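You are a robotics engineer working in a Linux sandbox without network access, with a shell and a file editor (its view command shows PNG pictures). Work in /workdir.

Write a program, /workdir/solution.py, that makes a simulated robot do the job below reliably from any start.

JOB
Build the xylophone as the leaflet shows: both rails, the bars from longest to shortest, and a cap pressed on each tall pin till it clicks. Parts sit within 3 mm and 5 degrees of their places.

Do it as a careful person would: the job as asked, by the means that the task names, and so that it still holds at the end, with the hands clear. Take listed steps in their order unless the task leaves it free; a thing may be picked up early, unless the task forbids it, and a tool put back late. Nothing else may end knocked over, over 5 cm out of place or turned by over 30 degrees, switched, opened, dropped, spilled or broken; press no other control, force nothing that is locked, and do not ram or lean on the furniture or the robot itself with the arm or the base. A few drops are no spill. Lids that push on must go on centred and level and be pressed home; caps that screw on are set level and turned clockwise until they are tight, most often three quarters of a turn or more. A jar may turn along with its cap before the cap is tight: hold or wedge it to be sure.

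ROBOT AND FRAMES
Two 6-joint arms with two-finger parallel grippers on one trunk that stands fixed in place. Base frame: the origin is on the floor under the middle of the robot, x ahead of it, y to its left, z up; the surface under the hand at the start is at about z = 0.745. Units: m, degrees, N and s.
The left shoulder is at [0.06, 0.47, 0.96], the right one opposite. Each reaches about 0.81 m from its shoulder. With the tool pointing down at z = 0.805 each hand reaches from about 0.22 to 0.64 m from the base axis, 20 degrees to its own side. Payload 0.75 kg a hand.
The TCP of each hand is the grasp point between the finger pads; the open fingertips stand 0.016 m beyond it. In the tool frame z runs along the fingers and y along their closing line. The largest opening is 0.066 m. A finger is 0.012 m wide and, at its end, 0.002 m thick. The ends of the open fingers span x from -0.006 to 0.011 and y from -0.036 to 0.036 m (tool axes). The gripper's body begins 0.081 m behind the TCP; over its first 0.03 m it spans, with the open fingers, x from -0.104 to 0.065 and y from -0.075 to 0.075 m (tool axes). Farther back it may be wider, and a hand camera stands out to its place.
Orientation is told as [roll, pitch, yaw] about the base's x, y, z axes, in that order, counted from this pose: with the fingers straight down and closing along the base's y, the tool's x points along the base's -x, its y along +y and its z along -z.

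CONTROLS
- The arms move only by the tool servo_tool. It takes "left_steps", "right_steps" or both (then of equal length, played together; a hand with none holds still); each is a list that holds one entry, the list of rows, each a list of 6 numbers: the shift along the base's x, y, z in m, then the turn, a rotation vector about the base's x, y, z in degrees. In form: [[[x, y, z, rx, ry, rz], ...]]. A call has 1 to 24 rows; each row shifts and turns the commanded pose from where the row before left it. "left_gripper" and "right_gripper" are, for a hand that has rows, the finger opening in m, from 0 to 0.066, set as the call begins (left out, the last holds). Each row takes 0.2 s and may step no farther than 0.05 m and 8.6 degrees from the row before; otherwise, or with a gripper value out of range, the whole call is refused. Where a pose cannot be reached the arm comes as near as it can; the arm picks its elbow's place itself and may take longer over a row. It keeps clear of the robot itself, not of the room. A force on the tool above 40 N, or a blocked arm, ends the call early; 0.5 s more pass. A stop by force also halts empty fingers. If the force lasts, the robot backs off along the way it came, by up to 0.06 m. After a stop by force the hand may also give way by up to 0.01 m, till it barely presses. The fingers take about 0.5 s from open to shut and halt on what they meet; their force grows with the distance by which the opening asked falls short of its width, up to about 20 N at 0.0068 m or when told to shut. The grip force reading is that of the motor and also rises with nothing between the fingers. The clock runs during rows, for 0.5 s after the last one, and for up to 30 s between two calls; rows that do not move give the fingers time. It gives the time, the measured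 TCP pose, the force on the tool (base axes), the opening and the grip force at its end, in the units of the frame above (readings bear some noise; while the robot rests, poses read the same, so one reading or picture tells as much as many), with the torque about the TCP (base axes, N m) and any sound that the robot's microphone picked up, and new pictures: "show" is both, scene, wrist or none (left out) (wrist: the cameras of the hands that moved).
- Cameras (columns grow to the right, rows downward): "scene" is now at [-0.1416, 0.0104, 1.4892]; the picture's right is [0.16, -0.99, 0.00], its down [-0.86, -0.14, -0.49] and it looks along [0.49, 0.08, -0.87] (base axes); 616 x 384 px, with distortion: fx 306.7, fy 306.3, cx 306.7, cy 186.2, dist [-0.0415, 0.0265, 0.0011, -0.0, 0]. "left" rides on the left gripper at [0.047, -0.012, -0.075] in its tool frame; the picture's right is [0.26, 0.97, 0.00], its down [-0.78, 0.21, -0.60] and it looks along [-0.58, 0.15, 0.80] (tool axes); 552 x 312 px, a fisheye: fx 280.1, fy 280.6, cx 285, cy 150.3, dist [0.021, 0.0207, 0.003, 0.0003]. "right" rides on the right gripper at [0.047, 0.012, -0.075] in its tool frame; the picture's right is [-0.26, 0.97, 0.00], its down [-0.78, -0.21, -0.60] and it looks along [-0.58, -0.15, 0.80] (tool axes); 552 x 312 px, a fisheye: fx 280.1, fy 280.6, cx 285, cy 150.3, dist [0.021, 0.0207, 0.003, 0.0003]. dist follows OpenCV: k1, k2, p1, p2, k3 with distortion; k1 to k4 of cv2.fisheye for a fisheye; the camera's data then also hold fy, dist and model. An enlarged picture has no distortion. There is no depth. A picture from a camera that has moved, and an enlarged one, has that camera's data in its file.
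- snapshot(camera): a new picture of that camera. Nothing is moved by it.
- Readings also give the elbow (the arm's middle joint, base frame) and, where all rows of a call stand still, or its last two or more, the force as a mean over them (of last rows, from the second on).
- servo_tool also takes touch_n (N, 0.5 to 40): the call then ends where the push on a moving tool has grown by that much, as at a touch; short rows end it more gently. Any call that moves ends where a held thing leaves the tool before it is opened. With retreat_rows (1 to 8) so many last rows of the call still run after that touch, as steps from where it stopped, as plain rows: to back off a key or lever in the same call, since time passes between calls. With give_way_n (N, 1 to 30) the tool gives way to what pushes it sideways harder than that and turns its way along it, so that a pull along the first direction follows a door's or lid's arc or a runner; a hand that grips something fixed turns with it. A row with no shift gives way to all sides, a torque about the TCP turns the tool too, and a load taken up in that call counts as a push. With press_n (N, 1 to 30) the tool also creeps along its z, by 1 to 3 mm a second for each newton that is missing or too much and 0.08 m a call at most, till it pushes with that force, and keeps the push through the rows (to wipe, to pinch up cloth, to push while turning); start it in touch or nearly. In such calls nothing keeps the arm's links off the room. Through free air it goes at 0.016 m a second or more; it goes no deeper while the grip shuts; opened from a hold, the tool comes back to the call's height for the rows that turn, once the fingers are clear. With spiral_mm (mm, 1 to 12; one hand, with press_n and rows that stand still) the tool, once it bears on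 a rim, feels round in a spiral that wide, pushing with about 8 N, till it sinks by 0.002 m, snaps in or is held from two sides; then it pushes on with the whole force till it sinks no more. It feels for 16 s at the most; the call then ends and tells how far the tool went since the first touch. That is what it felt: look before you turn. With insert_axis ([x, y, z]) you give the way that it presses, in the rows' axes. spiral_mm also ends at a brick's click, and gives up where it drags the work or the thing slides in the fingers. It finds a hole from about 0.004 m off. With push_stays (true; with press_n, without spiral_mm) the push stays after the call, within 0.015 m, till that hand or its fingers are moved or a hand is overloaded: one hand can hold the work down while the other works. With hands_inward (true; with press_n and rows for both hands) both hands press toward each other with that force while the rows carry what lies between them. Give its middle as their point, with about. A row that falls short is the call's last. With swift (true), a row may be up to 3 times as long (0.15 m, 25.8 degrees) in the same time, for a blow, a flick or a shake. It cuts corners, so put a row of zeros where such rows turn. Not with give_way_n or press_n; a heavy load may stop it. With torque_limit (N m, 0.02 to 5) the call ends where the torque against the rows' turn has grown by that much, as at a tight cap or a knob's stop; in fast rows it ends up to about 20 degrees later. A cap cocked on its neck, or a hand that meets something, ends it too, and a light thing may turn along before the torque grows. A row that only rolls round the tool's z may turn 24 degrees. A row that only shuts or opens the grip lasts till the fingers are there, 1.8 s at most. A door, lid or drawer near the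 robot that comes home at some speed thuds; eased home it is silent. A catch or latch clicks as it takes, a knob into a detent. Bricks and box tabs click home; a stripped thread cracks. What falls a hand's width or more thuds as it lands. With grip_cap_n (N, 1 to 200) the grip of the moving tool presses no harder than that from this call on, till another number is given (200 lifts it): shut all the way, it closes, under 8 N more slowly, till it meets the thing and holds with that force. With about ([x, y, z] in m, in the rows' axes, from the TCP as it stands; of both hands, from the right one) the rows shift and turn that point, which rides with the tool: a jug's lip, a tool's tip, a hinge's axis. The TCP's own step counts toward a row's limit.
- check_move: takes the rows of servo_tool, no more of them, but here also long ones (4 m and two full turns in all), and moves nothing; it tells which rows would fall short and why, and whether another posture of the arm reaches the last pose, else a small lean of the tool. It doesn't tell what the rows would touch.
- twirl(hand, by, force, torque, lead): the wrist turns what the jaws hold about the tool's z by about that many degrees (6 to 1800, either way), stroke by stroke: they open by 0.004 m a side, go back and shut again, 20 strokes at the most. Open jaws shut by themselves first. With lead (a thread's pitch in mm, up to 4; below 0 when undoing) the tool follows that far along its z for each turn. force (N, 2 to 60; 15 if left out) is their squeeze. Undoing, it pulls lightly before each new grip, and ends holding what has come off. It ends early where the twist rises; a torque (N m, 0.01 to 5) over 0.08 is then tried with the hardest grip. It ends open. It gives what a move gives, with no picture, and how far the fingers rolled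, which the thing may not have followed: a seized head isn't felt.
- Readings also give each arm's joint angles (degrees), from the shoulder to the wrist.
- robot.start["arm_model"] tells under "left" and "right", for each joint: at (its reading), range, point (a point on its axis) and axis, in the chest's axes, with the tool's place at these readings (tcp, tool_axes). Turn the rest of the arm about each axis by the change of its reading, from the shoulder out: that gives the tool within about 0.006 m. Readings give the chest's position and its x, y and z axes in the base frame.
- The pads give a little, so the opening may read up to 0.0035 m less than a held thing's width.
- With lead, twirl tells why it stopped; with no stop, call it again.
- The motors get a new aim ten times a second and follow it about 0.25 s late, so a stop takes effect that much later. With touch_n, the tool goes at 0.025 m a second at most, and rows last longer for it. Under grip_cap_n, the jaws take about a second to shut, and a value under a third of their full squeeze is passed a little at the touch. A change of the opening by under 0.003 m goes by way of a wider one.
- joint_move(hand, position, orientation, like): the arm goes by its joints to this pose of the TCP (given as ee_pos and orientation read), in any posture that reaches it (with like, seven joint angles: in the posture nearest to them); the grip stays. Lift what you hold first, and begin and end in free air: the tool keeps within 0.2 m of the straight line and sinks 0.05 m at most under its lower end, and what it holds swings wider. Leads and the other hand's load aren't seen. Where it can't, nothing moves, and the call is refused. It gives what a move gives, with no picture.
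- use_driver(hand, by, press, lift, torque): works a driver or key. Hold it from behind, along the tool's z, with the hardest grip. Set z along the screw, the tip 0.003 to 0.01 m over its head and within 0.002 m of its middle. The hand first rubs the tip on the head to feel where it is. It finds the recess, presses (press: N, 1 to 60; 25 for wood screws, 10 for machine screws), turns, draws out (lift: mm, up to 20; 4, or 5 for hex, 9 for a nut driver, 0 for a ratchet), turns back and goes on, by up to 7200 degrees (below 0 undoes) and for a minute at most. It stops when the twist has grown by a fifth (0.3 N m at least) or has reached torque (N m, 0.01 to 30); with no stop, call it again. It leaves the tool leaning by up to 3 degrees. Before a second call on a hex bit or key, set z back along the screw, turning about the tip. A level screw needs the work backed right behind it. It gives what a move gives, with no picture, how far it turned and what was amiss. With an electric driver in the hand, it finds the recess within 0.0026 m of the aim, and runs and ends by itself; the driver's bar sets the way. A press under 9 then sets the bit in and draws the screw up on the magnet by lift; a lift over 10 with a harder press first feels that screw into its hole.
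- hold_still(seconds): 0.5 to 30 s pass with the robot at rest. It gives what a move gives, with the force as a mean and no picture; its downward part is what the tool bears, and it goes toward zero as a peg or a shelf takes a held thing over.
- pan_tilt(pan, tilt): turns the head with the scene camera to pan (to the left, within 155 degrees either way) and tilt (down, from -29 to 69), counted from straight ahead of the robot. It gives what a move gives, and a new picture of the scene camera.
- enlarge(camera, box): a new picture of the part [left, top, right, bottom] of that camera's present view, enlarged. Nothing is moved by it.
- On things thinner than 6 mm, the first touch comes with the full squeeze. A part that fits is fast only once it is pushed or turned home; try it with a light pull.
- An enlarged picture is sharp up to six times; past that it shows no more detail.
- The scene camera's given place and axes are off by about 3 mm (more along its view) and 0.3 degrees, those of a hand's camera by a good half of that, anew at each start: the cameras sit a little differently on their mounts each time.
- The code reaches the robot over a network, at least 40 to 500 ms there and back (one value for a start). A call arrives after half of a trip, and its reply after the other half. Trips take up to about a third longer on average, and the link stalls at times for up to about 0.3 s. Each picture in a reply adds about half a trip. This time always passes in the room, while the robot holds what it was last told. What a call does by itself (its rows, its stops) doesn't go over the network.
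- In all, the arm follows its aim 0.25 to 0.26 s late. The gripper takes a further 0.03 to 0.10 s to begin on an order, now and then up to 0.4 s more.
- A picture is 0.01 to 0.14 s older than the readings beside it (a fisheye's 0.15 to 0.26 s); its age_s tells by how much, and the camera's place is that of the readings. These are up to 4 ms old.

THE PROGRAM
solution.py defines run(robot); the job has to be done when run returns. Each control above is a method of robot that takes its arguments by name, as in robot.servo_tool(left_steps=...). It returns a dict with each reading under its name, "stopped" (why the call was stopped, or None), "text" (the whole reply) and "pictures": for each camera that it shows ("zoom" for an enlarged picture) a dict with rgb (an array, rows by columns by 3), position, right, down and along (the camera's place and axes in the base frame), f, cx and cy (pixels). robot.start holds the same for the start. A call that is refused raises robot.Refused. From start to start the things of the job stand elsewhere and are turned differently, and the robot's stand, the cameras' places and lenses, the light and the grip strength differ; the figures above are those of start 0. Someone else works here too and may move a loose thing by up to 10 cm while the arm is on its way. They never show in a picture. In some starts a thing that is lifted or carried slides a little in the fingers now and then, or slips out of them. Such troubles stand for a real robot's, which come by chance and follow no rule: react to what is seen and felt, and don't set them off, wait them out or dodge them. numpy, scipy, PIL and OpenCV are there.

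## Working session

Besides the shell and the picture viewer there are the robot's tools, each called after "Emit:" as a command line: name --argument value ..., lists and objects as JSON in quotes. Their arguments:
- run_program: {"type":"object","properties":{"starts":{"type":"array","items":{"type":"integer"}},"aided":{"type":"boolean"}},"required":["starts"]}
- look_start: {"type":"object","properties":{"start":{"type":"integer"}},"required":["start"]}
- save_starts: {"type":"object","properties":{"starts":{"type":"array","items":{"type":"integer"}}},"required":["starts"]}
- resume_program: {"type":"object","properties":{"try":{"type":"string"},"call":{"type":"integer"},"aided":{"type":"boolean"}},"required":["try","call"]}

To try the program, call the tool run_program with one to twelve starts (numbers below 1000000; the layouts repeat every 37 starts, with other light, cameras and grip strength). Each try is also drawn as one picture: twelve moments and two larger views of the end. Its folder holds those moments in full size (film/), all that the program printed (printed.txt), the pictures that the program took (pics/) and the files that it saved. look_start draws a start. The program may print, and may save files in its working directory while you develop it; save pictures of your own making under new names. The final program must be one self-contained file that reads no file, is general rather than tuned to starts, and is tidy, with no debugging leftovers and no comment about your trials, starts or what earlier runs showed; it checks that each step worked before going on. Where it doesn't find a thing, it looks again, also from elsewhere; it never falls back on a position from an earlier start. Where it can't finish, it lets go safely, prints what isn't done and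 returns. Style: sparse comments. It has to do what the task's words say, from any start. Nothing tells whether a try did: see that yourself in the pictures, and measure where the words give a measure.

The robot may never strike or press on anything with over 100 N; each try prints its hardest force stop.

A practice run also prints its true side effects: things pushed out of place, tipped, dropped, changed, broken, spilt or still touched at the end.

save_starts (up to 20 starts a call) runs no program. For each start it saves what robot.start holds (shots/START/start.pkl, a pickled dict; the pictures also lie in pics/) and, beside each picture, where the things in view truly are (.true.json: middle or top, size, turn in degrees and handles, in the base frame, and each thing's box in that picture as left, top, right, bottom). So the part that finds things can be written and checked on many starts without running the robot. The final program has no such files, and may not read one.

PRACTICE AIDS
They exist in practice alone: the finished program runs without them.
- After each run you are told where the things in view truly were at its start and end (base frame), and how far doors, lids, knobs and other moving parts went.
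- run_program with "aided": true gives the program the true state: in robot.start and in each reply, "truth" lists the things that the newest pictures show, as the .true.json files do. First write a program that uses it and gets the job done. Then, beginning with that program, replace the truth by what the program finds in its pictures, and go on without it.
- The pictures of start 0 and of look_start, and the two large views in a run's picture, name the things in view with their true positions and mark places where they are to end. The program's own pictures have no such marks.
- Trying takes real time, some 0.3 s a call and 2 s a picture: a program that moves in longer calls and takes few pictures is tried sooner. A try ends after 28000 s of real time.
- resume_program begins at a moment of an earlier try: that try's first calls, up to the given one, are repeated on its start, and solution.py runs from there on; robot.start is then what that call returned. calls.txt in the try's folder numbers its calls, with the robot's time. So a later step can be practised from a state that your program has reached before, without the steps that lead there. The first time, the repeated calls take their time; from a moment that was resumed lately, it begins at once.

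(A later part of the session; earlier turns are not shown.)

```bash
cd /workdir && cat mk.sh && ls && ls runs | tail -15 && wc -l src/* solution.py
```

```text
#!/bin/bash
# mk.sh [python lines appended]  -> debug build ; mk.sh final -> clean build
cd /workdir
if [ "$1" = final ]; then cat src/[a-y]_*.py | grep -v '#DBG$' > solution.py; else cat src/[a-z]_*.py > solution.py; for l in "$@"; do echo "$l" >> solution.py; done; fi
python3 -m py_compile solution.py && wc -l solution.py
__pycache__
exp
lay.py
lay2.py
mk.sh
mont.py
pics
runs
shots
solution.py
src
start0
041_start313
041_start61
041_start98
042_start133
042_start303
042_start370
042_start372
042_start374
042_start375
042_start376
042_start378
042_start383
042_start384
042_start385
042_start395
    93 src/a_geom.py
    96 src/b_parts.py
   248 src/c_vision.py
   225 src/d_arm.py
   151 src/e_world.py
   462 src/f_survey.py
   264 src/g_plan.py
   719 src/h_job.py
    93 src/z_debug.py
  2202 solution.py
  4553 total
```

```bash
cd /workdir && cat src/z_debug.py
```

```text
import pickle, time, os, traceback, copy
U = np.r_[[1000] * 3, [1 / DEG] * 3]
LOGF = None; NPIC = [0]; CALLS = [0, 0.0]; RESUME = None; STOP = None; DRAW = True
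def fmt(x):
    if isinstance(x, np.ndarray): return '[' + ' '.join('%.1f' % v for v in x.ravel()) + ']'
    if isinstance(x, dict): return ' '.join('%s:%.2f' % (str(k)[:3], v) for k, v in sorted(x.items()))
    return '%.2f' % x if isinstance(x, float) else str(x)
def say(*a):
    if LOGF: LOGF.write(' '.join(map(fmt, a)) + '\n'); LOGF.flush()
def draw(view, tag, *items):
    if not DRAW or not LOGF: return
    im = view.rgb.copy(); view = copy.copy(view); view.backdrop = view.backdrop * 0
    for it, col in zip(items, [(255, 0, 255), (0, 255, 255), (255, 255, 0)]):
        C = inv(view.T) @ it[0]
        for kind, X, n, w in outline(view, C, it[1], it[2] if len(it) > 2 else (), step=4):
            u = np.round(view.pixels(apply(C, X))).astype(int); im[u[:, 1], u[:, 0]] = col
    NPIC[0] += 1; cv2.putText(im, '%d %s' % (NPIC[0], tag), (3, im.shape[0] - 6), 0, 0.6, (255, 255, 0), 2)
    cv2.imwrite('d%03d.jpg' % NPIC[0], im[..., ::-1], [1, 90]); say('  pic', NPIC[0], tag)
def keep(tag, view, *more):
    more = [dict(eye=m.eye, gap=m.gap, tool=m.tool(), held=m.held) if isinstance(m, Arm) else m for m in more]
    if LOGF: pickle.dump(dict(rgb=view.rgb, f=view.f, c=view.c, T=view.T, hidden=np.packbits(view.hidden > 0), more=more), open('%s%03d.pkl' % (tag, NPIC[0] + 1), 'wb'))
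def trace(tag, arm, lag, loaded):
    if LOGF: open('lead.txt', 'a').write(' '.join([tag, arm.name, str(CALLS[0]), str(int(loaded))] + ['%.2f' % v for v in np.r_[lag / DEG, arm.q / DEG, arm.force]]) + '\n')
def describe(m):
    G = m.grip['shut']; sk = rotvec(m.grip['open'][:3, :3] @ G[:3, :3].T) / DEG; lean = np.degrees(np.arctan2(G[0, 2], -G[2, 2])); u = apply(G, PAD)
    return '%s from %.3f,%.3f,%.3f t%.0f %s u%.0f z%.0f l%.0f c%.0f gap%.0f call%d t%.0f' % (m.arm.name, *m.start[:3, 3], m.part.tilt() / DEG, 'to seat' if m.seat is not None else 'to %.2f,%.2f,%.0f' % (*m.end[:2, 3], heading(m.end[:, 0]) / DEG), u[0] * 1000, u[2] * 1000, lean, m.cost, m.gap * 1000, *CALLS) + (' skew%.0f,%.0f' % (sk[2], sk[0]) if abs(sk).max() > 1 else '')
class Counted:
    def __init__(s, robot): s.r = robot; s.start = robot.start; s.Refused = robot.Refused
    def __getattr__(s, name):
        f = getattr(s.r, name)
        def call(*a, **k):
            CALLS[0] += 1; reply = f(*a, **k); CALLS[1] = reply.get('clock', CALLS[1]); return reply
        return call
class Saver(pickle.Pickler):
    def persistent_id(s, o):
        if isinstance(o, Counted): return 'robot'
        if isinstance(o, type) and o.__name__ in ('Job', 'Arm', 'Table', 'Part', 'Move'): return o.__name__
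def checkpoint(job, move=None):
    import gzip
    if globals().pop('SKIP', False): return
    job.pending = move
    if LOGF:
        with gzip.open('state%04d.gz' % CALLS[0], 'wb', 1) as f: Saver(f).dump(job)
    job.pending = None
    if move is None and STOP and STOP(job): job.park(); raise SystemExit('stop')
def load(path, robot):
    import gzip
    class Loader(pickle.Unpickler):
        def persistent_load(s, k): return robot if k == 'robot' else globals()[k]
    return Loader(gzip.open(path)).load()
def dropper(chance, seed=0):
    real, done, rng = Job.drive_to, set(), []
    def drive_to(self, arm, T, gap=None):
        if not rng: rng.append(np.random.default_rng(seed + int(abs(self.robot.start['left_ee_pos'][0] * 1e4 + int(np.asarray(self.robot.start['pictures']['scene']['rgb']).sum())))))
        part = arm.part
        if part and not arm.refusals:
            key = part.name + str(len(self.table.free_pins()))
            if key not in done and (done.add(key) or rng[0].random() < chance[part.kind]):
                way = route(arm, T, self.table.ground(part)); k = rng[0].integers(1, len(way) + 1)
                arm.drive(way[:k]); say('DROP', part.name, k, len(way), gripped(arm)[:3, 3] * 1000); arm.part = part.T = None
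                arm.drive([arm.q] * 3, gap=min(arm.width + 0.012, 0.06)); raise Trouble('test drop')
        return real(self, arm, T, gap)
    Job.drive_to = drive_to
def capdrop(which):
    real, done = Seating.one_hole, set()
    def one_hole(self):
        n = len(self.table.free_pins()); arm = self.arm
        if n in which and n not in done:
            done.add(n); rng = np.random.default_rng(int(abs(arm.q.sum()) * 1e6))
            arm.line(shifted(self.stance(self.rises[0] + 8 * MM), np.r_[rng.uniform(-5, 22), rng.uniform(-20, 20), 0] * MM))
            say('DROP', n, gripped(arm)[:3, 3] * 1000); arm.part = self.part.T = None
            arm.drive([arm.q] * 3, gap=0.022); raise Trouble('test drop')
        return real(self)
    Seating.one_hole = one_hole
real_run = run
def run(robot):
    global LOGF
    LOGF = open('log.txt', 'w'); robot = Counted(robot); t0 = time.time()
    try:
        if RESUME:
            CALLS[0] = int(RESUME[-7:-3]); job = load(RESUME, robot)
            if getattr(job, 'pending', None):
                first, move = job.step, job.pending
                def once(fresh): del job.step; job.mount(move)
                job.step = once; job.pending = None
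                globals()['SKIP'] = True
            job.build()
        else: real_run(robot)
    except SystemExit as e: say('EXIT', e); print('exit', e)
    except Exception: say(traceback.format_exc()); print(traceback.format_exc()[-600:])
    say('END calls', CALLS[0], 'clock', CALLS[1], 'real', time.time() - t0, 'cpu', time.process_time()); LOGF.close()
```

```bash
cd /workdir && sed -n 1,380p src/h_job.py
```

```text
# ---------------------------------------------------------------- looking with a hand's camera

def held_cover(arm):
    return [apply(inv(arm.eye) @ arm.held, V) for _, V in arm.part.shapes] if arm.part else []


def orient(table, arm, view, coarse=False):
    """Corrects the arm's readings by how the known things lie in its picture."""
    F = pose(view.on_plane([view.w / 2, view.h * 0.4], MAT))
    shapes, C, cover = moved(inv(F), table.scenery(arm.part)), inv(view.T) @ F, held_cover(arm)
    if coarse:
        C = aim(view, C, shapes, 12 * DEG, np.array([0, -2.5, 2.5, -5, 5]) * DEG, cover)
    fit = fit_pose(view, C, shapes, spans(10, 3.5), (14, 10, 7, 5, 3, 2), cover)
    e = offset(view.T @ fit.C, F) * U  #DBG
    ok = fit.good(0.5, 60) and arm.learn(view, fit, F, spans([1.2, 1.2, 0.3], [0.1, 0.1, 0.4]))
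    say("orient", fit.share, fit.count, e, ok, *([arm.error[:6] / DEG, arm.error[6:] / MM] if coarse else []))  #DBG
    if coarse or not ok: draw(view, "orient", (view.T @ fit.C, shapes, cover))  #DBG
    return ok


def plain(part, fit):
    """Whether the fit shows the marks that make it that part."""
    if part.kind == "rail":
        return (fit.kinds.get("green", 0) > 0.45 and fit.good(0.45)) or fit.good(0.7)
    return fit.good(0.55, 12) and (fit.kinds.get("hole", 1) > 0.25 or fit.kinds["red"] > 0.88)


def see_held(arm, view):
    """Finds how the part sits in the fingers, also if it has slid."""
    part = arm.part
    about = apply(inv(arm.held), PAD)
    sigma = spans([2, 2, 0.4], 0.5) if part.kind == "cap" else spans([3, 1, 3], [2, 5, 2])
    fit = locate(view, gripped(arm), part.shapes, about, sigma, 3 * MM)
    if part.kind == "cap":
        say("held", fit.share, fit.count, fit.rms, fit.kinds, offset(gripped(arm) @ pose(about), fit.T @ pose(about)) * U, "gap", arm.gap / MM)  #DBG
        if not fit.good(0.5, 12):
            fit = max(fit, locate(view, gripped(arm), part.shapes, about, 2 * sigma, 6 * MM), key=Fit.worth)
        arm.held = inv(arm.tool()) @ fit.T if fit.good(0.4, 12) else arm.held
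        return
    if not plain(part, fit):
        slid = [arm.tool() @ turned(shifted(arm.held, shift), EY * tip * DEG, PAD)
                for shift in np.array([[0, 0, 0], [7, 0, 0], [-7, 0, 0], [0, 0, 5]]) * MM for tip in (0, -10, 10, -22, 22)]
        fit = max([fit] + [locate(view, T, part.shapes, about, 2 * sigma, 5 * MM) for T in slid], key=Fit.worth)
        say("  searched for the held part")  #DBG
    say("held", fit.share, fit.count, fit.rms, fit.kinds, offset(gripped(arm) @ pose(about), fit.T @ pose(about)) * U, "gap", arm.gap / MM)  #DBG
    if not plain(part, fit):
        draw(view, "held?", (fit.T, part.shapes))  #DBG
        raise Trouble(f"{part.name} is not seen in the fingers")
    arm.held = inv(arm.tool()) @ fit.T


def see_base(table, arm, view, B, slack, cover=()):
    """The base's pose near the hand, given that it is within about slack (mm) of B."""
    about = apply(inv(B), apply(arm.tool(), PAD)) * [1, 1, 0] + EZ * 0.04
    shapes, cover = table.assembly(), cover or held_cover(arm)
    fit = locate(view, B, shapes, about, spans([slack, slack, 2.5], [0.25, 0.25, 0.3 * slack]), 1.5 * slack * MM, cover)
    if slack > 4 or not fit.good(0.66):
        others = [locate(view, shifted(B, d), shapes, about, spans([6, 6, 3], [0.25, 0.25, 2]), 7 * MM, cover)
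                  for d in ring(0, 0, 0, 0.009, 6)]
        best = max(others, key=Fit.worth)
        say("  base others", fit.worth(), best.worth())  #DBG
        fit = best if best.worth() > fit.worth() + 0.05 else fit
    say("base", fit.share, fit.count, fit.rms, fit.kinds, offset(B @ pose(about), fit.T @ pose(about)) * U)  #DBG
    draw(view, "base", (fit.T, shapes, cover), *([(gripped(arm), arm.part.shapes)] if arm.part else []))  #DBG
    if not fit.good(0.45, 25):
        raise Trouble("the base is not where it was")
    return fit.T


def dark_lump(view, middle):
    """The pixel in the middle of the cap-sized dark patch that lies nearest to that point."""
    uv, k = view.project(middle), 4
    radius = CAP_R * view.f / np.linalg.norm(middle - view.T[:3, 3]) / k
    lum = cv2.resize(tints(view.img)[2], None, fx=1 / k, fy=1 / k, interpolation=cv2.INTER_AREA)
    free = cv2.resize((view.hidden == 0).astype(np.float32), lum.shape[::-1], interpolation=cv2.INTER_AREA)
    r = np.linalg.norm(np.indices((2 * int(2 * radius) + 1,) * 2) - int(2 * radius), axis=0) / radius
    means = []
    for zone in (r < 0.95, (r > 1.15) & (r < 1.5)):
        kernel = (zone / zone.sum()).astype(np.float32)
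        share = cv2.filter2D(free, -1, kernel)
        means.append(np.where(share > 0.5, cv2.filter2D(lum * free, -1, kernel) / (share + 1e-6), np.nan))
    far = np.linalg.norm(np.moveaxis(np.indices(lum.shape), 0, -1)[..., ::-1] - uv / k, axis=2) / radius
    score = np.nan_to_num(means[1] - means[0]) * ramp(far, 7, 1)
    return (np.array(np.unravel_index(score.argmax(), score.shape))[::-1] + 0.5) * k - 0.5


def see_cap(view, cap, T, ground):
    """Fits a cap near T, upright, on its side or upside down, and sets it on the ground there."""
    half = EZ * CAP_H / 2
    middle, fits = view.on_plane(dark_lump(view, apply(T, half)), apply(T, half)[2]), []
    for centre in np.vstack([middle, apply(T, half), middle + ring(0, 0, 0, 4.5 * MM, 6)]):
        for tilt, yaw in [(0, 0), (180, 0)] + [(90, yaw) for yaw in range(0, 360, 30)]:
            R = rot(EZ * yaw * DEG) @ rot(EY * tilt * DEG)
            fit = locate(view, pose(centre - R @ half, R), cap.shapes, half, spans(8, [12 if tilt == 90 else 0.1, 0.1, 0.1]), 2.5 * MM)
            if tilt != 90:
                face = [view.project(apply(fit.T, half) + half + ring(0, 0, 0, r * MM))[None] for r in (1, 4.5)]
                hole, rim = (np.median(tints(view.sample(view.img, uv))[2]) for uv in face)
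                fit.doubt = float((rim - hole > 0.45) != (tilt == 180))
            fits.append(fit)
            if tilt != 90 and fit.worth() > 0.85:
                break
        fit = max(fits, key=Fit.worth)
        if fit.worth() > 0.7:
            break
    seen = apply(fit.T, half)
    places = [view.on_plane(view.project(seen), level + CAP_H / 2) for level in LEVELS]
    place = min(places, key=lambda p: abs(p[2] - seen[2]) + 0.007 * (abs(ground.height(p, 0.004) + CAP_H / 2 - p[2]) > 0.003))
    if abs(place[2] - seen[2]) < 9 * MM:
        fit.T = shifted(fit.T, place - seen)
    say("  cap", np.sort([f.worth() * 100 for f in fits])[::-1][:4], "tilt", np.arccos(fit.T[2, 2].clip(-1, 1)) / DEG, "level", (place[2] - CAP_H / 2) / MM, (seen[2] - place[2]) / MM)  #DBG
    fit.T = pose(fit.T[:3, 3], swing(T[:3, 2], fit.T[:3, 2]) @ T[:3, :3])
    return fit


def see_wood(view, part, T, head):
    """Fits a rail or bar near T; failing that, also rolled, and higher or lower along the head camera's line of sight."""
    middle = EZ * min(part.size[2], RAIL_H) / 2
    fit = locate(view, T, part.shapes, middle, spans([6, 5, 4], [4, 2, 4]), 5 * MM)
    sight = (head - T[:3, 3]) / (head - T[:3, 3])[2]
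    rounds = (product([0], (0, -8, 8), (0, -20, 20, -40, 40)), product((-11, 0, 12, 24), (-5, 5), (0, -30, 30, -60, 60, 90)))
    for tries, enough in zip(rounds, (0.8 + (part.tilt() > 5 * DEG), 0.8 if part.sure else 0.96)):
        if not (fit.good(enough) and plain(part, fit)):
            starts = [shifted(nudge(T @ pose(middle), [along * MM, 0, 0, roll * DEG, 0, 0]) @ pose(-middle), up * MM * sight)
                      for up, along, roll in tries]
            fits = [locate(view, start, part.shapes, middle, spans([8, 8, 4], [12, 4, 6]), 8 * MM) for start in starts]
            fit = max([fit] + fits, key=Fit.worth)
    if part.kind == "rail" and fit.kinds.get("hole", 1) < 0.4:
        # The pads repeat along a rail; only its holes tell the right place.
        fits = [locate(view, fit.T @ pose(k * PITCH * EX), part.shapes, middle, spans([6, 5, 4], [4, 2, 4]), 5 * MM)
                for k in (-3, -2, -1, 1, 2, 3)]
        fit = max([fit] + fits, key=lambda fit: fit.worth() + 0.3 * fit.kinds.get("hole", 0))
    if part.kind == "bar" and fit.T[2, 2] < -0.3:
        fit.T = fit.T @ pose(2 * middle, rot(EX * np.pi))
    return fit


def see_loose(table, arm, part, T):
    """The pose of a loose part that should lie at T under the hand."""
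    view = arm.picture("wide")
    orient(table, arm, view)
    for other in table.loose():
        about = np.clip(apply(inv(other.T), apply(arm.tool(), PAD)), other.body.min(0), other.body.max(0))
        if other is not part and other.kind != "cap" and np.linalg.norm((apply(other.T, about) - apply(arm.tool(), PAD))[:2]) < 0.06:
            fit = locate(view, other.T, other.shapes, about, spans([4, 4, 1], [2, 0.5, 1.5]), 7 * MM)
            say("  near", other.name, fit.share, fit.count, offset(other.T, fit.T) * U)  #DBG
            other.T = fit.T if fit.good(0.7, 40) else other.T
    if part.kind == "cap":
        close = arm.picture("close")
        view = close if close.inside(close.project(part.middle()), 90) else view
        keep("cap", view, T, arm)  #DBG
        fit = see_cap(view, part, T, table.ground(part))
    else:
        for bar in table.bars:
            if bar is not part and bar.T is not None:
                view.paint(view.backdrop, apply(inv(view.T) @ bar.T, bar.body))
        fit = see_wood(view, part, T, table.head)
    say("sight", part.name, fit.share, fit.count, fit.rms, fit.kinds, offset(T, fit.T) * U)  #DBG
    draw(view, "sight " + part.name, (fit.T, part.shapes))  #DBG
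    if plain(part, fit):
        return fit.T
    if part.kind == "cap":
        # A finger may hide half of it: it gets a closer look, but the head camera is not believed there again.
        table.ghosts += [] if part.looks else [part.middle()]
        if fit.good(0.4, 8) and (not part.looks or np.linalg.norm(offset(T, fit.T)[:3]) < 3 * MM):
            return fit.T
    part.T = None
    raise Trouble(f"{part.name} is not where it was")


# ---------------------------------------------------------------- setting a part on its pins

class Seating:
    """Threads a held part onto its pins, the first of its holes before the second."""

    def __init__(self, table, move):
        self.table, self.arm, self.part, self.seat = table, move.arm, move.part, move.seat
        self.base = table.base.T
        if self.part.kind == "rail":
            self.holes = np.outer([1, -1], EX) * HOLE_U * np.sign(apply(inv(self.arm.held), PAD)[0])
            self.rises = np.array([1, 1]) * (DOWEL_TOP - BASE_H)
        elif self.part.kind == "bar":
            self.holes = np.outer([-1, 1], EX) * BAR_HOLE[table.bars.index(self.part)] * np.sign(self.seat[0, 0])
            self.rises = np.array([PIN_TOP["walnut"], PIN_TOP["maple"]]) - PAD_TOP
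        else:
            self.holes, self.rises = np.zeros((1, 3)), np.array([PIN_TOP["walnut"] - PAD_TOP - BAR_H])

    def place(self):
        return self.base @ self.seat

    def stance(self, first, second=None):
        """The tool's pose with the holes at these heights over their seats."""
        tip = 0 if second is None else (first - second) / (self.holes[1, 0] - self.holes[0, 0])
        return self.place() @ turned(pose(EZ * first), EY * tip, self.holes[0] + EZ * first) @ inv(self.arm.held)

    def misses(self):
        """Where each hole is from its seat."""
        return apply(inv(self.place()) @ gripped(self.arm), self.holes) - self.holes

    def look(self, slack):
        view = self.arm.picture("wide")
        if self.part.kind != "cap":
            see_held(self.arm, view)
        self.base = see_base(self.table, self.arm, view, self.base, slack)
        say("  misses", self.misses().ravel() / MM)  #DBG

    def hover(self, height, within):
        arm = self.arm
        if arm.joints(self.stance(height))[2] < LOW[2]:
            raise Trouble(f"the seat of {self.part.name} is out of reach")
        miss = arm.settle(self.stance(height), apply(arm.held, self.holes[:1]), within, tries=3)
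        say("  hover", miss / MM, self.misses().ravel() / MM)  #DBG
        if miss > 0.012:
            raise Trouble(f"the arm does not hold {self.part.name} over its seat")

    def threaded(self):
        """Which holes are over their pins."""
        misses = self.misses()
        return (misses[:, 2] < self.rises - 3 * MM) & (np.linalg.norm(misses[:, :2], axis=1) < 5 * MM)

    def thread(self):
        """Lowers the first hole over its pin; where it hangs on the tip, stirs it there, then lets the robot feel for the hole."""
        arm, top = self.arm, self.rises[0]
        arm.line(self.stance(top - 7 * MM), step=2 * MM, loaded=True)
        say("  thread", self.misses().ravel() / MM)  #DBG
        if self.threaded()[0]:
            return None if self.part.kind == "cap" else self.look(2)
        T = self.stance(top - MM)
        stir = np.vstack([np.zeros((2, 3)), ring(0, 0, 0, 1.1 * MM, 6), ring(0, 0, 0, 2 * MM, 9), np.zeros((2, 3))])
        arm.drive([arm.joints(shifted(T, d)) for d in stir], loaded=True, load=arm.bearing(3.5))
        say("  stir", self.misses().ravel() / MM, arm.force)  #DBG
        *aside, height = self.misses()[0]
        if height > top - 3 * MM and np.hypot(*aside) < 4 * MM:
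            arm.feel(3.5 if self.part.kind == "cap" else 5)
            say("  felt", self.misses().ravel() / MM, arm.force)  #DBG
        if not (self.part.kind == "cap" and arm.clicked):
            self.look(5)

    def sway(self, reach):
        """Swings the second hole to and fro about the first while tipping it down."""
        arm, high = self.arm, self.misses()[:, 2]
        pivot, length = apply(self.place(), self.holes[0]), 2 * abs(self.holes[0, 0])
        swings = np.interp(np.arange(14), [0, 3, 9, 12], [0, 1, -1, 0]) if reach else np.zeros(5)
        ends = np.array([3 * MM, self.rises[1] - (11 if reach else 7) * MM])
        heights = np.linspace(high - 2 * MM, np.minimum(ends, high), len(swings))
        path = [turned(self.stance(*h), EZ * t * reach / length, pivot) for t, h in zip(swings, heights)]
        arm.drive([arm.joints(P) for P in path], loaded=True)
        say("  sway", reach / MM, self.misses().ravel() / MM)  #DBG

    def back_off(self):
        for loaded in (True, False, False, False):
            if loaded or self.misses()[:, 2].min() < self.rises[0] + 2 * MM:
                self.arm.line(self.stance(self.rises[0] + 8 * MM), step=4 * MM, loaded=loaded)
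        self.arm.drive([self.arm.q])

    def lower(self):
        """With the first hole threaded, gets the second onto its pin and the part down."""
        reaches, pushes = [2.5 * MM, 4 * MM, 5.5 * MM], 0
        while self.threaded()[0] and self.misses()[:, 2].max() > 3 * MM and pushes < 2:
            if self.threaded()[1]:
                self.arm.line(self.stance(-pushes * 2 * MM), step=2.5 * MM, loaded=True)
                pushes += 1
            elif self.misses()[1, 2] > self.rises[1] + 1.5 * MM and len(reaches) == 3:
                self.sway(0)
                reaches.append(reaches[-1])
            elif reaches:
                self.sway(reaches.pop(0))
            else:
                break
            self.look(2)
        return np.all(self.threaded() & (self.misses()[:, 2] < self.rises - 5 * MM))

    def two_holes(self):
        for _ in range(4):
            self.hover(self.rises[0] + 6 * MM, 1.5 * MM)
            self.look(2)
            self.hover(self.rises[0] + 4 * MM, 0.9 * MM)
            self.thread()
            if self.lower():
                return
            if self.arm.joints(self.stance(self.rises[0]))[2] < 28 * DEG:
                raise Trouble(f"{self.part.name} has slid in the fingers too far for the arm's reach")
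            self.back_off()
        for bar in self.table.loose():
            bar.T = None if bar.kind == "bar" and bar is not self.part else bar.T
        raise Trouble(f"{self.part.name} does not go onto its pins")

    def check(self):
        """Looks at a rail or bar after it has been let go; it counts as fitted if it lies in its seat."""
        arm, part = self.arm, self.part
        view = arm.picture("wide")
        self.base = see_base(self.table, arm, view, self.base, 2, [apply(inv(view.T) @ self.place(), part.shapes[0][1])])
        starts = [self.stance(*heights) @ arm.held for heights in ([0], self.rises[:1] * 0.7, [0, self.rises[1]], [self.rises[0], 0])]
        fit = max((locate(view, T, part.shapes, self.holes[0], spans(3, 3), 4 * MM) for T in starts), key=Fit.worth)
        off = np.abs(apply(inv(self.place()) @ fit.T, self.holes) - self.holes)
        say("check", fit.share, fit.count, fit.kinds, off.ravel() / MM)  #DBG
        draw(view, "check", (fit.T, part.shapes))  #DBG
        if not (plain(part, fit) or fit.good(0.4, 100)):
            part.T = None
            raise Trouble(f"{part.name} is not seen in its seat")
        part.T = fit.T
        if off.max() < 5 * MM:
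            near = inv(self.base) @ fit.T
            part.on = flat([*near[:2, 3], self.seat[2, 3]], heading(near[:3, 0])) if part.kind == "bar" else self.seat

    def beside(self):
        """The tool's pose from which its camera sees the pin past the cap."""
        T = self.stance(self.rises[0] + 5 * MM)
        return shifted(T, 0.014 * unit(T[:3, 0] * [1, 1, 0]))

    def see_pin(self):
        arm, view = self.arm, self.arm.picture("close")
        see_held(arm, view)
        R = (inv(self.base) @ gripped(arm))[:3, :3]
        self.seat = pose(self.seat[:3, 3], swing(R[:, 2], EZ) @ R)
        fit = locate(view, self.place(), [("brass", pin_tip())], 0.005 * EZ, spans([2, 2, 0.1], 0.1), 2 * MM, held_cover(arm))
        say("  pin", fit.share, fit.count, fit.rms, offset(self.place(), fit.T) * U)  #DBG
        draw(view, "pin", (fit.T, [("brass", pin_tip())]), (gripped(arm), self.part.shapes))  #DBG
        keep("pin", view, self.place(), arm)  #DBG
        if fit.good(0.5, 8):
            self.base = shifted(self.base, fit.T[:3, 3] - self.place()[:3, 3])

    def press(self):
        """Pushes harder and harder till the cap clicks, then eases off so that the hand will not sink as it opens."""
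        arm = self.arm
        for force in (10, 14, 18, 22, 26):
            if not arm.clicked:
                arm.drive([arm.joints(self.stance(0))] * 2, loaded=True, load=arm.bearing(force))
                say("  press", force, self.misses().ravel() / MM, arm.force)  #DBG
        arm.drive([arm.q] * 2, loaded=True, load=arm.bearing(-2))

    def push_home(self):
        """Presses a cap that was found on its pin; one that is home already does not click again."""
        T = gripped(self.arm)
        self.seat = pose(self.seat[:3, 3], (inv(self.base) @ T)[:3, :3])
        self.base = shifted(self.base, (T - self.place())[:3, 3] * [1, 1, 0])
        self.press()

    def one_hole(self):
        arm, rise = self.arm, self.rises[0]
        for _ in range(4):
            self.see_pin()
            self.hover(rise + 4 * MM, 0.9 * MM)
            self.hover(rise + 3 * MM, 0.7 * MM)
            self.thread()
            arm.clicked &= self.misses()[0, 2] < rise
            if self.threaded()[0] or arm.clicked:
                self.press()
                if arm.clicked:
                    return
                draw(arm.picture("close"), "no click", (gripped(arm), self.part.shapes))  #DBG
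                self.back_off()
                break
            self.back_off()
            arm.line(self.beside())
            self.look(2)
        raise Trouble("a cap does not click onto its pin")


# ---------------------------------------------------------------- the job

class Job:
    def __init__(self, robot):
        self.robot, self.table = robot, Table()
        self.arms = [Arm(robot, "left"), Arm(robot, "right")]
        self.out, self.calibrated = list(self.arms), []
        self.cleared, self.last, self.lost = set(), None, None
        self.pulls = self.searches = self.uncovered = 0

    def drive_to(self, arm, T, gap=None):
        for attempt in range(5):
            way = route(arm, T, self.table.ground(arm.part))
            if way is not None and arm.drive(way, gap=gap):
                say("travel", arm.name, len(way), offset(arm.tool(), T) * U)  #DBG
                return
            say("  no route" if way is None else "  cut short")  #DBG
            above = pose([0.42, 0.2 * arm.side, 0.92], lean_rotation(-40 * DEG * arm.side, 15 * DEG))
            way = way is None and attempt % 2 and route(arm, above, self.table.ground(arm.part))
            if way:
```

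```bash
cd /workdir && sed -n 380,719p src/h_job.py
```

```text
            if way:
                arm.drive(way)
            else:
                # Up and toward the middle of the reach; next to the robot's body only a long step is accepted.
                here = arm.tool()[:3, 3]
                aside = EX if here[0] < 0.35 else unit((arm.shoulder - here) * [1, 1, 0]) * (arm.q[2] < 60 * DEG)
                arm.line(shifted(arm.tool(), 0.02 * (EZ + aside)), step=0.03 if attempt else 0.007)
        arm.mishaps.append((T, 20))
        raise Trouble(f"the {arm.name} arm does not get there")

    def park(self, but=None):
        for arm in [arm for arm in self.out if arm is not but]:
            self.drive_to(arm, pose([0.22, 0.52 * arm.side, 1.1], DOWN))
            self.out.remove(arm)

    def travel(self, arm, T, gap=None):
        self.park(but=arm)
        self.out = [arm]
        self.drive_to(arm, T, gap)

    def survey(self, anew=False):
        self.park()
        for part in self.table.loose() if anew else ():
            part.T = None
        table, view = self.table, panorama(self.robot, 50)
        table.gain = view.balance(table.gain)
        if table.mat is None:
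            table.first_look(view)
        view.T = shifted(view.told, table.head_error)
        table.look(view)
        say("survey", len(table.loose()), "loose;", len(table.caps), "caps", [p.name for p in table.rails + table.bars if p.T is None])  #DBG
        draw(view, "survey", (pose(), table.scenery()))  #DBG

    def look_around(self):
        """Searches the table with the hands' cameras, which see behind things, till the next part and all caps are found."""
        table = self.table
        for x, y, azimuth in ((0.5, 0.1, -20), (0.5, 0.33, 0), (0.36, 0.12, -20), (0.36, 0.4, 30)):
            for arm in self.arms:
                self.calibrate(arm)
                self.travel(arm, pose([x, y * arm.side, 0.91], lean_rotation(azimuth * DEG * arm.side, 25 * DEG)), 0.06)
                view = arm.picture("wide")
                orient(table, arm, view)
                table.look(view, whole=False)
                say("look around", len(table.loose()), "loose;", len(table.caps), "caps")  #DBG
                draw(view, "around", (pose(), table.scenery()))  #DBG
                if table.wanted() and len(table.caps) > 7:
                    return

    def calibrate(self, arm):
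        """Learns the arm's errors from looks at the kit in several postures."""
        if arm in self.calibrated:
            return
        seen = 0
        for x, y, z, azimuth, lean in ((0.45, 0.08, 0.9, 0, 30), (0.47, 0.14, 0.88, -100, 25), (0.43, 0.1, 0.88, 70, 20),
                                       (0.45, 0.12, 0.93, -40, 25), (0.45, 0.2, 0.93, 30, 25)):
            self.travel(arm, pose([x, y * arm.side, z], lean_rotation(azimuth * DEG * arm.side, lean * DEG)), 0.05)
            view = arm.picture("wide")
            if not seen:
                arm.find_fingers(arm.picture("middle"))
                say("fingers", arm.eye[:3, 3] / MM)  #DBG
                view.T = arm.tool() @ arm.eye
            seen += orient(self.table, arm, view, coarse=True)
            if seen == 3:
                self.calibrated.append(arm)
                return
        raise Trouble(f"the {arm.name} hand's camera does not find the kit")

    def close_in(self, arm, T, aslant=False):
        """Lowers the open fingers to the pose T; aslant, along their own length."""
        back = -0.015 * T[:3, 2] if aslant else 0.01 * approach(T)
        arm.line(shifted(T, 1.2 * back), step=0.008)
        arm.settle(shifted(T, back), within=MM, tries=2)
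        arm.line(T, step=0.005)
        say("  down", (arm.tool()[2, 3] - T[2, 3]) / MM, arm.force)  #DBG
        miss = arm.settle(T, within=0.9 * MM, tries=3 * (arm.tool()[2, 3] < T[2, 3] + 0.007))
        say("  at grip", miss / MM, offset(T, arm.tool()) * U)  #DBG
        high = arm.tool()[2, 3] - T[2, 3]
        arm.snags = (arm.snags + 1) * (high > 3.5 * MM)
        # Fingers that stop a little high time after time are taken to be down on the mat.
        if miss > 4.5 * MM or high > (3.5 if arm.snags < 3 else 6) * MM:
            raise Trouble("the fingers are stopped on their way down")

    def pick(self, move):
        """Grips the part; False if it lies otherwise than planned."""
        arm, part, grip = move.arm, move.part, move.grip
        cap, aim_at = part.kind == "cap", move.start @ grip["open"]
        self.travel(arm, shifted(aim_at, approach(aim_at) * HOVER), move.gap)
        room = self.table.ground(part).room(apply(aim_at, finger_points(move.gap)), 0.002)
        part.T = T = see_loose(self.table, arm, part, move.start)
        if cap:
            loose = part.on is None
            self.table.place_cap(part)
            if loose != (part.on is None):
                return False
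        if cap and move.skewed:
            T = pose(part.middle() - EZ * CAP_H / 2, move.start[:3, :3])
        change, patience = offset(move.start, T), 1 + max(part.looks - 1, 0) / 2
        part.looks += 1
        if np.linalg.norm(change[:3]) > (0.006 if move.cost < 4 else 0.003) * patience or np.linalg.norm(change[3:]) > 7 * DEG * patience:
            return False
        q = arm.joints(T @ grip["open"])
        barred = self.table.ground(part).room(apply(T @ grip["open"], finger_points(move.gap)), 0.002) < min(room, 0) - 5 * MM
        if (barred or np.any((q < LOW) | (q > HIGH))) and part.looks < 4:
            return False
        part.looks, T = 0, shifted(T, EZ * 1.5 * MM * (part.on is not None))
        self.close_in(arm, T @ grip["open"], aslant=part.toppled())
        for _ in range(2):
            arm.grip(0)
            say("  gripped", arm.gap / MM, offset(T @ grip["open"], arm.tool()) * U)  #DBG
            if -3.6 * MM < arm.gap - grip["width"] < (4 if move.skewed else 1.5) * MM:
                break
        else:
            arm.grip(move.gap)
            raise Trouble(f"the fingers missed {part.name}")
        held = inv(arm.tool()) @ T @ grip["open"] @ inv(grip["shut"])
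        arm.part, arm.width, arm.held = part, arm.gap, shifted(held, EY * (inv(grip["shut"]) - held)[1, 3] * cap)
        return True

    def lift(self, move):
        """Raises the gripped part, after drawing it out from under the ends of the fitted bars."""
        arm, part, cap = move.arm, move.part, move.part.kind == "cap"
        eaves = Ground(self.table.floor * 0, [bar for bar in self.table.bars if bar.on is not None])
        body, shifts = apply(part.T, part.body), np.vstack([ring(0, 0, 0, r * MM) for r in range(0, 40, 3)])
        aside = shifts[np.argmin((eaves.height(body + shifts[:, None], 0.006) > body[:, 2].max() + 0.008).any(1))]
        if aside.any():
            say("  aside", aside / MM)  #DBG
            arm.line(shifted(arm.tool(), 1.2 * aside + EZ * 0.004), step=0.004)
        arm.line(shifted(arm.tool(), approach(arm.tool()) * 0.02), step=0.007)
        if not (cap and move.skewed):
            view = arm.picture("close" if cap else "wide")
            see_held(arm, view)
            draw(view, "held", (gripped(arm), part.shapes))  #DBG

    def release(self, arm, extra):
        gap, arm.part = arm.width + extra, None
        arm.grip(gap)
        arm.line(shifted(arm.tool(), approach(arm.tool()) * HOVER), step=0.007)

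    def put_down(self, move, look=True):
        arm, part = move.arm, move.part
        self.travel(arm, shifted(move.end, EZ * 0.016) @ inv(arm.held))
        if look:
            view = arm.picture("wide")
            if part.kind != "cap":
                see_held(arm, view)
            orient(self.table, arm, view)
        arm.line(shifted(move.end, EZ * 0.004) @ inv(arm.held), step=0.005)
        arm.line(move.end @ inv(arm.held), step=0.002, loaded=True)
        say("  put down", offset(move.end, gripped(arm)) * U)  #DBG
        if gripped(arm)[2, 3] > move.end[2, 3] + 0.012:
            raise Trouble(f"{part.name} does not get down to the mat")
        self.release(arm, 0.012)
        part.T, part.sure = move.settled, True

    def mount(self, move):
        table, arm, part = self.table, move.arm, move.part
        checkpoint(self, move)  #DBG
        seating, arm.clicked = Seating(table, move), False
        if part.on is not None:
            seating.push_home()
        elif part.kind == "cap":
            self.travel(arm, shifted(seating.beside(), EZ * 0.006))
            seating.look(4)
            seating.one_hole()
        else:
            self.travel(arm, seating.stance(seating.rises[0] + CLEARANCE[part.kind]))
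            seating.look(4)
            seating.two_holes()
        if part.kind == "cap":
            self.release(arm, 0.005)
            part.T, part.on, part.fast = seating.place(), seating.seat, True
        else:
            self.release(arm, 0.007)
            seating.check()
        shift = np.linalg.norm(apply(seating.base, table.base.body) - apply(table.base.T, table.base.body), axis=1).max()
        say("  base shift", shift / MM)  #DBG
        table.move_base(seating.base if shift > 0.004 else table.base.T)

    def draw_base_in(self):
        """Pulls one end of the base a little nearer by a dowel, so that the far rail's seat comes into reach."""
        table, pull, options = self.table, -0.032 * EX, []
        for end in (-1, 1):
            knob = new_cap(table.base.T @ pose(dowel("walnut", end)))
            for arm, (ways, cost, starts, gaps) in Planner(table, self.arms, knob).here.items():
                far = np.linalg.norm(apply(table.base.T, dowel("maple", end)) - arm.shoulder)
                options.append((far + 0.005 * cost[0], arm, starts[0] @ ways[0]["open"], gaps[0]))
        self.pulls += 1
        if not options:
            raise Trouble("the base is out of reach")
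        _, arm, T, gap = min(options, key=lambda option: option[0])
        self.calibrate(arm)
        self.travel(arm, shifted(T, EZ * HOVER), gap)
        T = see_base(table, arm, arm.picture("wide"), table.base.T, 4) @ inv(table.base.T) @ T
        self.close_in(arm, T)
        arm.grip(0)
        goal = shifted(T, pull)
        for _ in range(4):
            if apply(arm.tool(), PAD)[0] > apply(goal, PAD)[0] + 0.003:
                arm.line(goal, step=0.004)
                say("  pulled", offset(T, arm.tool()) * U, arm.gap / MM)  #DBG
        arm.drive([arm.q])
        arm.width = arm.gap
        self.release(arm, 0.012)
        self.survey()

    def let_go(self, arm):
        """Lifts the hand clear, and lays down what it holds."""
        if arm.part is None and arm.gap < 0.01:
            arm.grip(0.014)
        if arm.tool()[2, 3] < MAT + 0.08:
            arm.line(shifted(arm.tool(), approach(arm.tool()) * 0.03), step=0.007)
        if arm.part:
            part = arm.part
            part.T = gripped(arm)
            move = arm.refusals < 2 and Planner(self.table, [arm], part).to_ground(arm)
            arm.refusals += 1
            if move:
                self.put_down(move, look=False)
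            else:
                drop = self.table.ground(part).room(apply(part.T, part.body), 0)
                arm.line(shifted(arm.tool(), -EZ * drop), step=0.005, loaded=True)
                self.release(arm, 0.012)
            part.T = None
        arm.refusals = 0

    def uncover(self):
        """After a cap has fallen over the kit: the move that fetches it, or that takes off a bar which hides or bars it."""
        table, arms = self.table, self.arms
        places = table.ghosts + [self.lost] if len(table.caps) < 8 else []
        for cap in table.loose():
            if cap.kind == "cap" and table.bars_over(cap.middle()):
                move = plan(table, arms, cap, table.seats_for(cap), park=bool(table.to_fit()))
                if move:
                    return move
                places.insert(0, cap.middle())
        self.lost = next((place for place in places if table.bars_over(place) and self.uncovered < 6), None)
        if self.lost is None:
            return None
        bar = table.bars_over(self.lost)[0]
        bar.on, table.ghosts, self.uncovered = None, [], self.uncovered + 1
        say("UNCOVER", bar.name, self.lost / MM)  #DBG
        return plan(table, arms, bar, table.seats_for(bar), park=True)

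    def next_move(self):
        table, arms, due = self.table, self.arms, self.table.wanted()
        if not due or due[0].kind == "cap":
            side = self.out[0].side if self.out else 1
            due.sort(key=lambda cap: (cap is not self.last, -side * cap.T[1, 3]))
            return next(filter(None, (plan(table, arms, cap, table.seats_for(cap)) for cap in due)), None)
        for part in table.loose():
            if part is not due[0] and part.T.tobytes() not in self.cleared:
                move = in_the_way(table, arms, part) and plan(table, arms, part, table.seats_for(part), park=True)
                if move:
                    return move
                self.cleared.add(part.T.tobytes())
        if due[0] is table.rails[0] and self.pulls < 4 and not seat_in_reach(table, arms, due[0]):
            self.draw_base_in()
            return self.next_move()
        return plan(table, arms, due[0], table.seats_for(due[0]))

    def step(self, fresh):
        """One carry. If there is none to make though the table has just been looked at, the hands' cameras search."""
        table = self.table
        if len(table.caps) < 8 and table.to_fit() and self.searches < 2 and self.lost is None:
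            # Once the bars are on, a cap behind the base is out of reach.
            table.ghosts, self.searches = [], self.searches + 1
            self.look_around()
        move = (self.lost is not None and self.uncover()) or self.next_move()
        if move is None and fresh:
            for part in table.wanted():
                part.T = None
            self.look_around()
            move = self.next_move()
        if move is None:
            table.ghosts = [] if fresh else table.ghosts
            raise Trouble("the next part is not found or not in reach")
        say("MOVE", move.part.name, describe(move))  #DBG
        self.calibrate(move.arm)
        self.last, held = move.part, False
        try:
            held = self.pick(move)
            if held:
                if move.part.on is None:
                    self.lift(move)
                self.put_down(move) if move.seat is None else self.mount(move)
        except Trouble:
            move.arm.mishaps.append((move.arm.tool(), 2.5))
            if held and move.part.kind == "cap" and move.arm.part is None:
                self.lost = apply(move.arm.tool(), PAD)
            raise

    def retire(self):
        for arm in self.out:
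            self.let_go(arm)
        self.park()

    def heed(self):
        """A pop tells that the cap nearest to the hand has come loose. True if there was one."""
        pops = [place for arm in self.arms for place in arm.pops]
        for place in pops:
            fast = [cap for cap in self.table.caps if cap.fast]
            if fast:
                min(fast, key=lambda cap: np.linalg.norm(cap.middle() - place)).fast = False
        for arm in self.arms:
            arm.pops = []
        return bool(pops)

    def build(self):
        """Works till a last look shows the kit built, or till many steps in a row have brought it no further."""
        table, stale, idle = self.table, self.table.mat is None, 0
        fewest = table.steps_left()
        while idle < 16 + 2 * self.uncovered:
            try:
                stale = self.heed() or stale or self.lost is not None or not table.steps_left()
                if stale:
                    self.retire()
                    self.survey(anew=idle > 7)
                    if not table.steps_left():
                        break
                checkpoint(self)  #DBG
                self.step(stale)
                stale = False
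            except Exception as trouble:
                say("TROUBLE", trouble if isinstance(trouble, Trouble) else traceback.format_exc())  #DBG
                print(f"Looking again: {trouble}")
                stale, idle = True, idle + 1
            idle = 0 if table.steps_left() < fewest else idle + 1
            fewest = min(fewest, table.steps_left())
        for _ in range(4):
            try:
                self.retire()
                break
            except Exception as trouble:
                print(f"While drawing back: {trouble}")
        say("FAILED" if table.undone() else "DONE", table.undone())  #DBG
        print("Not fitted: " + ", ".join(table.undone()) if table.undone() else "The xylophone is built.")


def run(robot):
    Job(robot).build()
```

```bash
cd /workdir && ./mk.sh 'capdrop({8,6,3})'
```

```text
2352 solution.py
```

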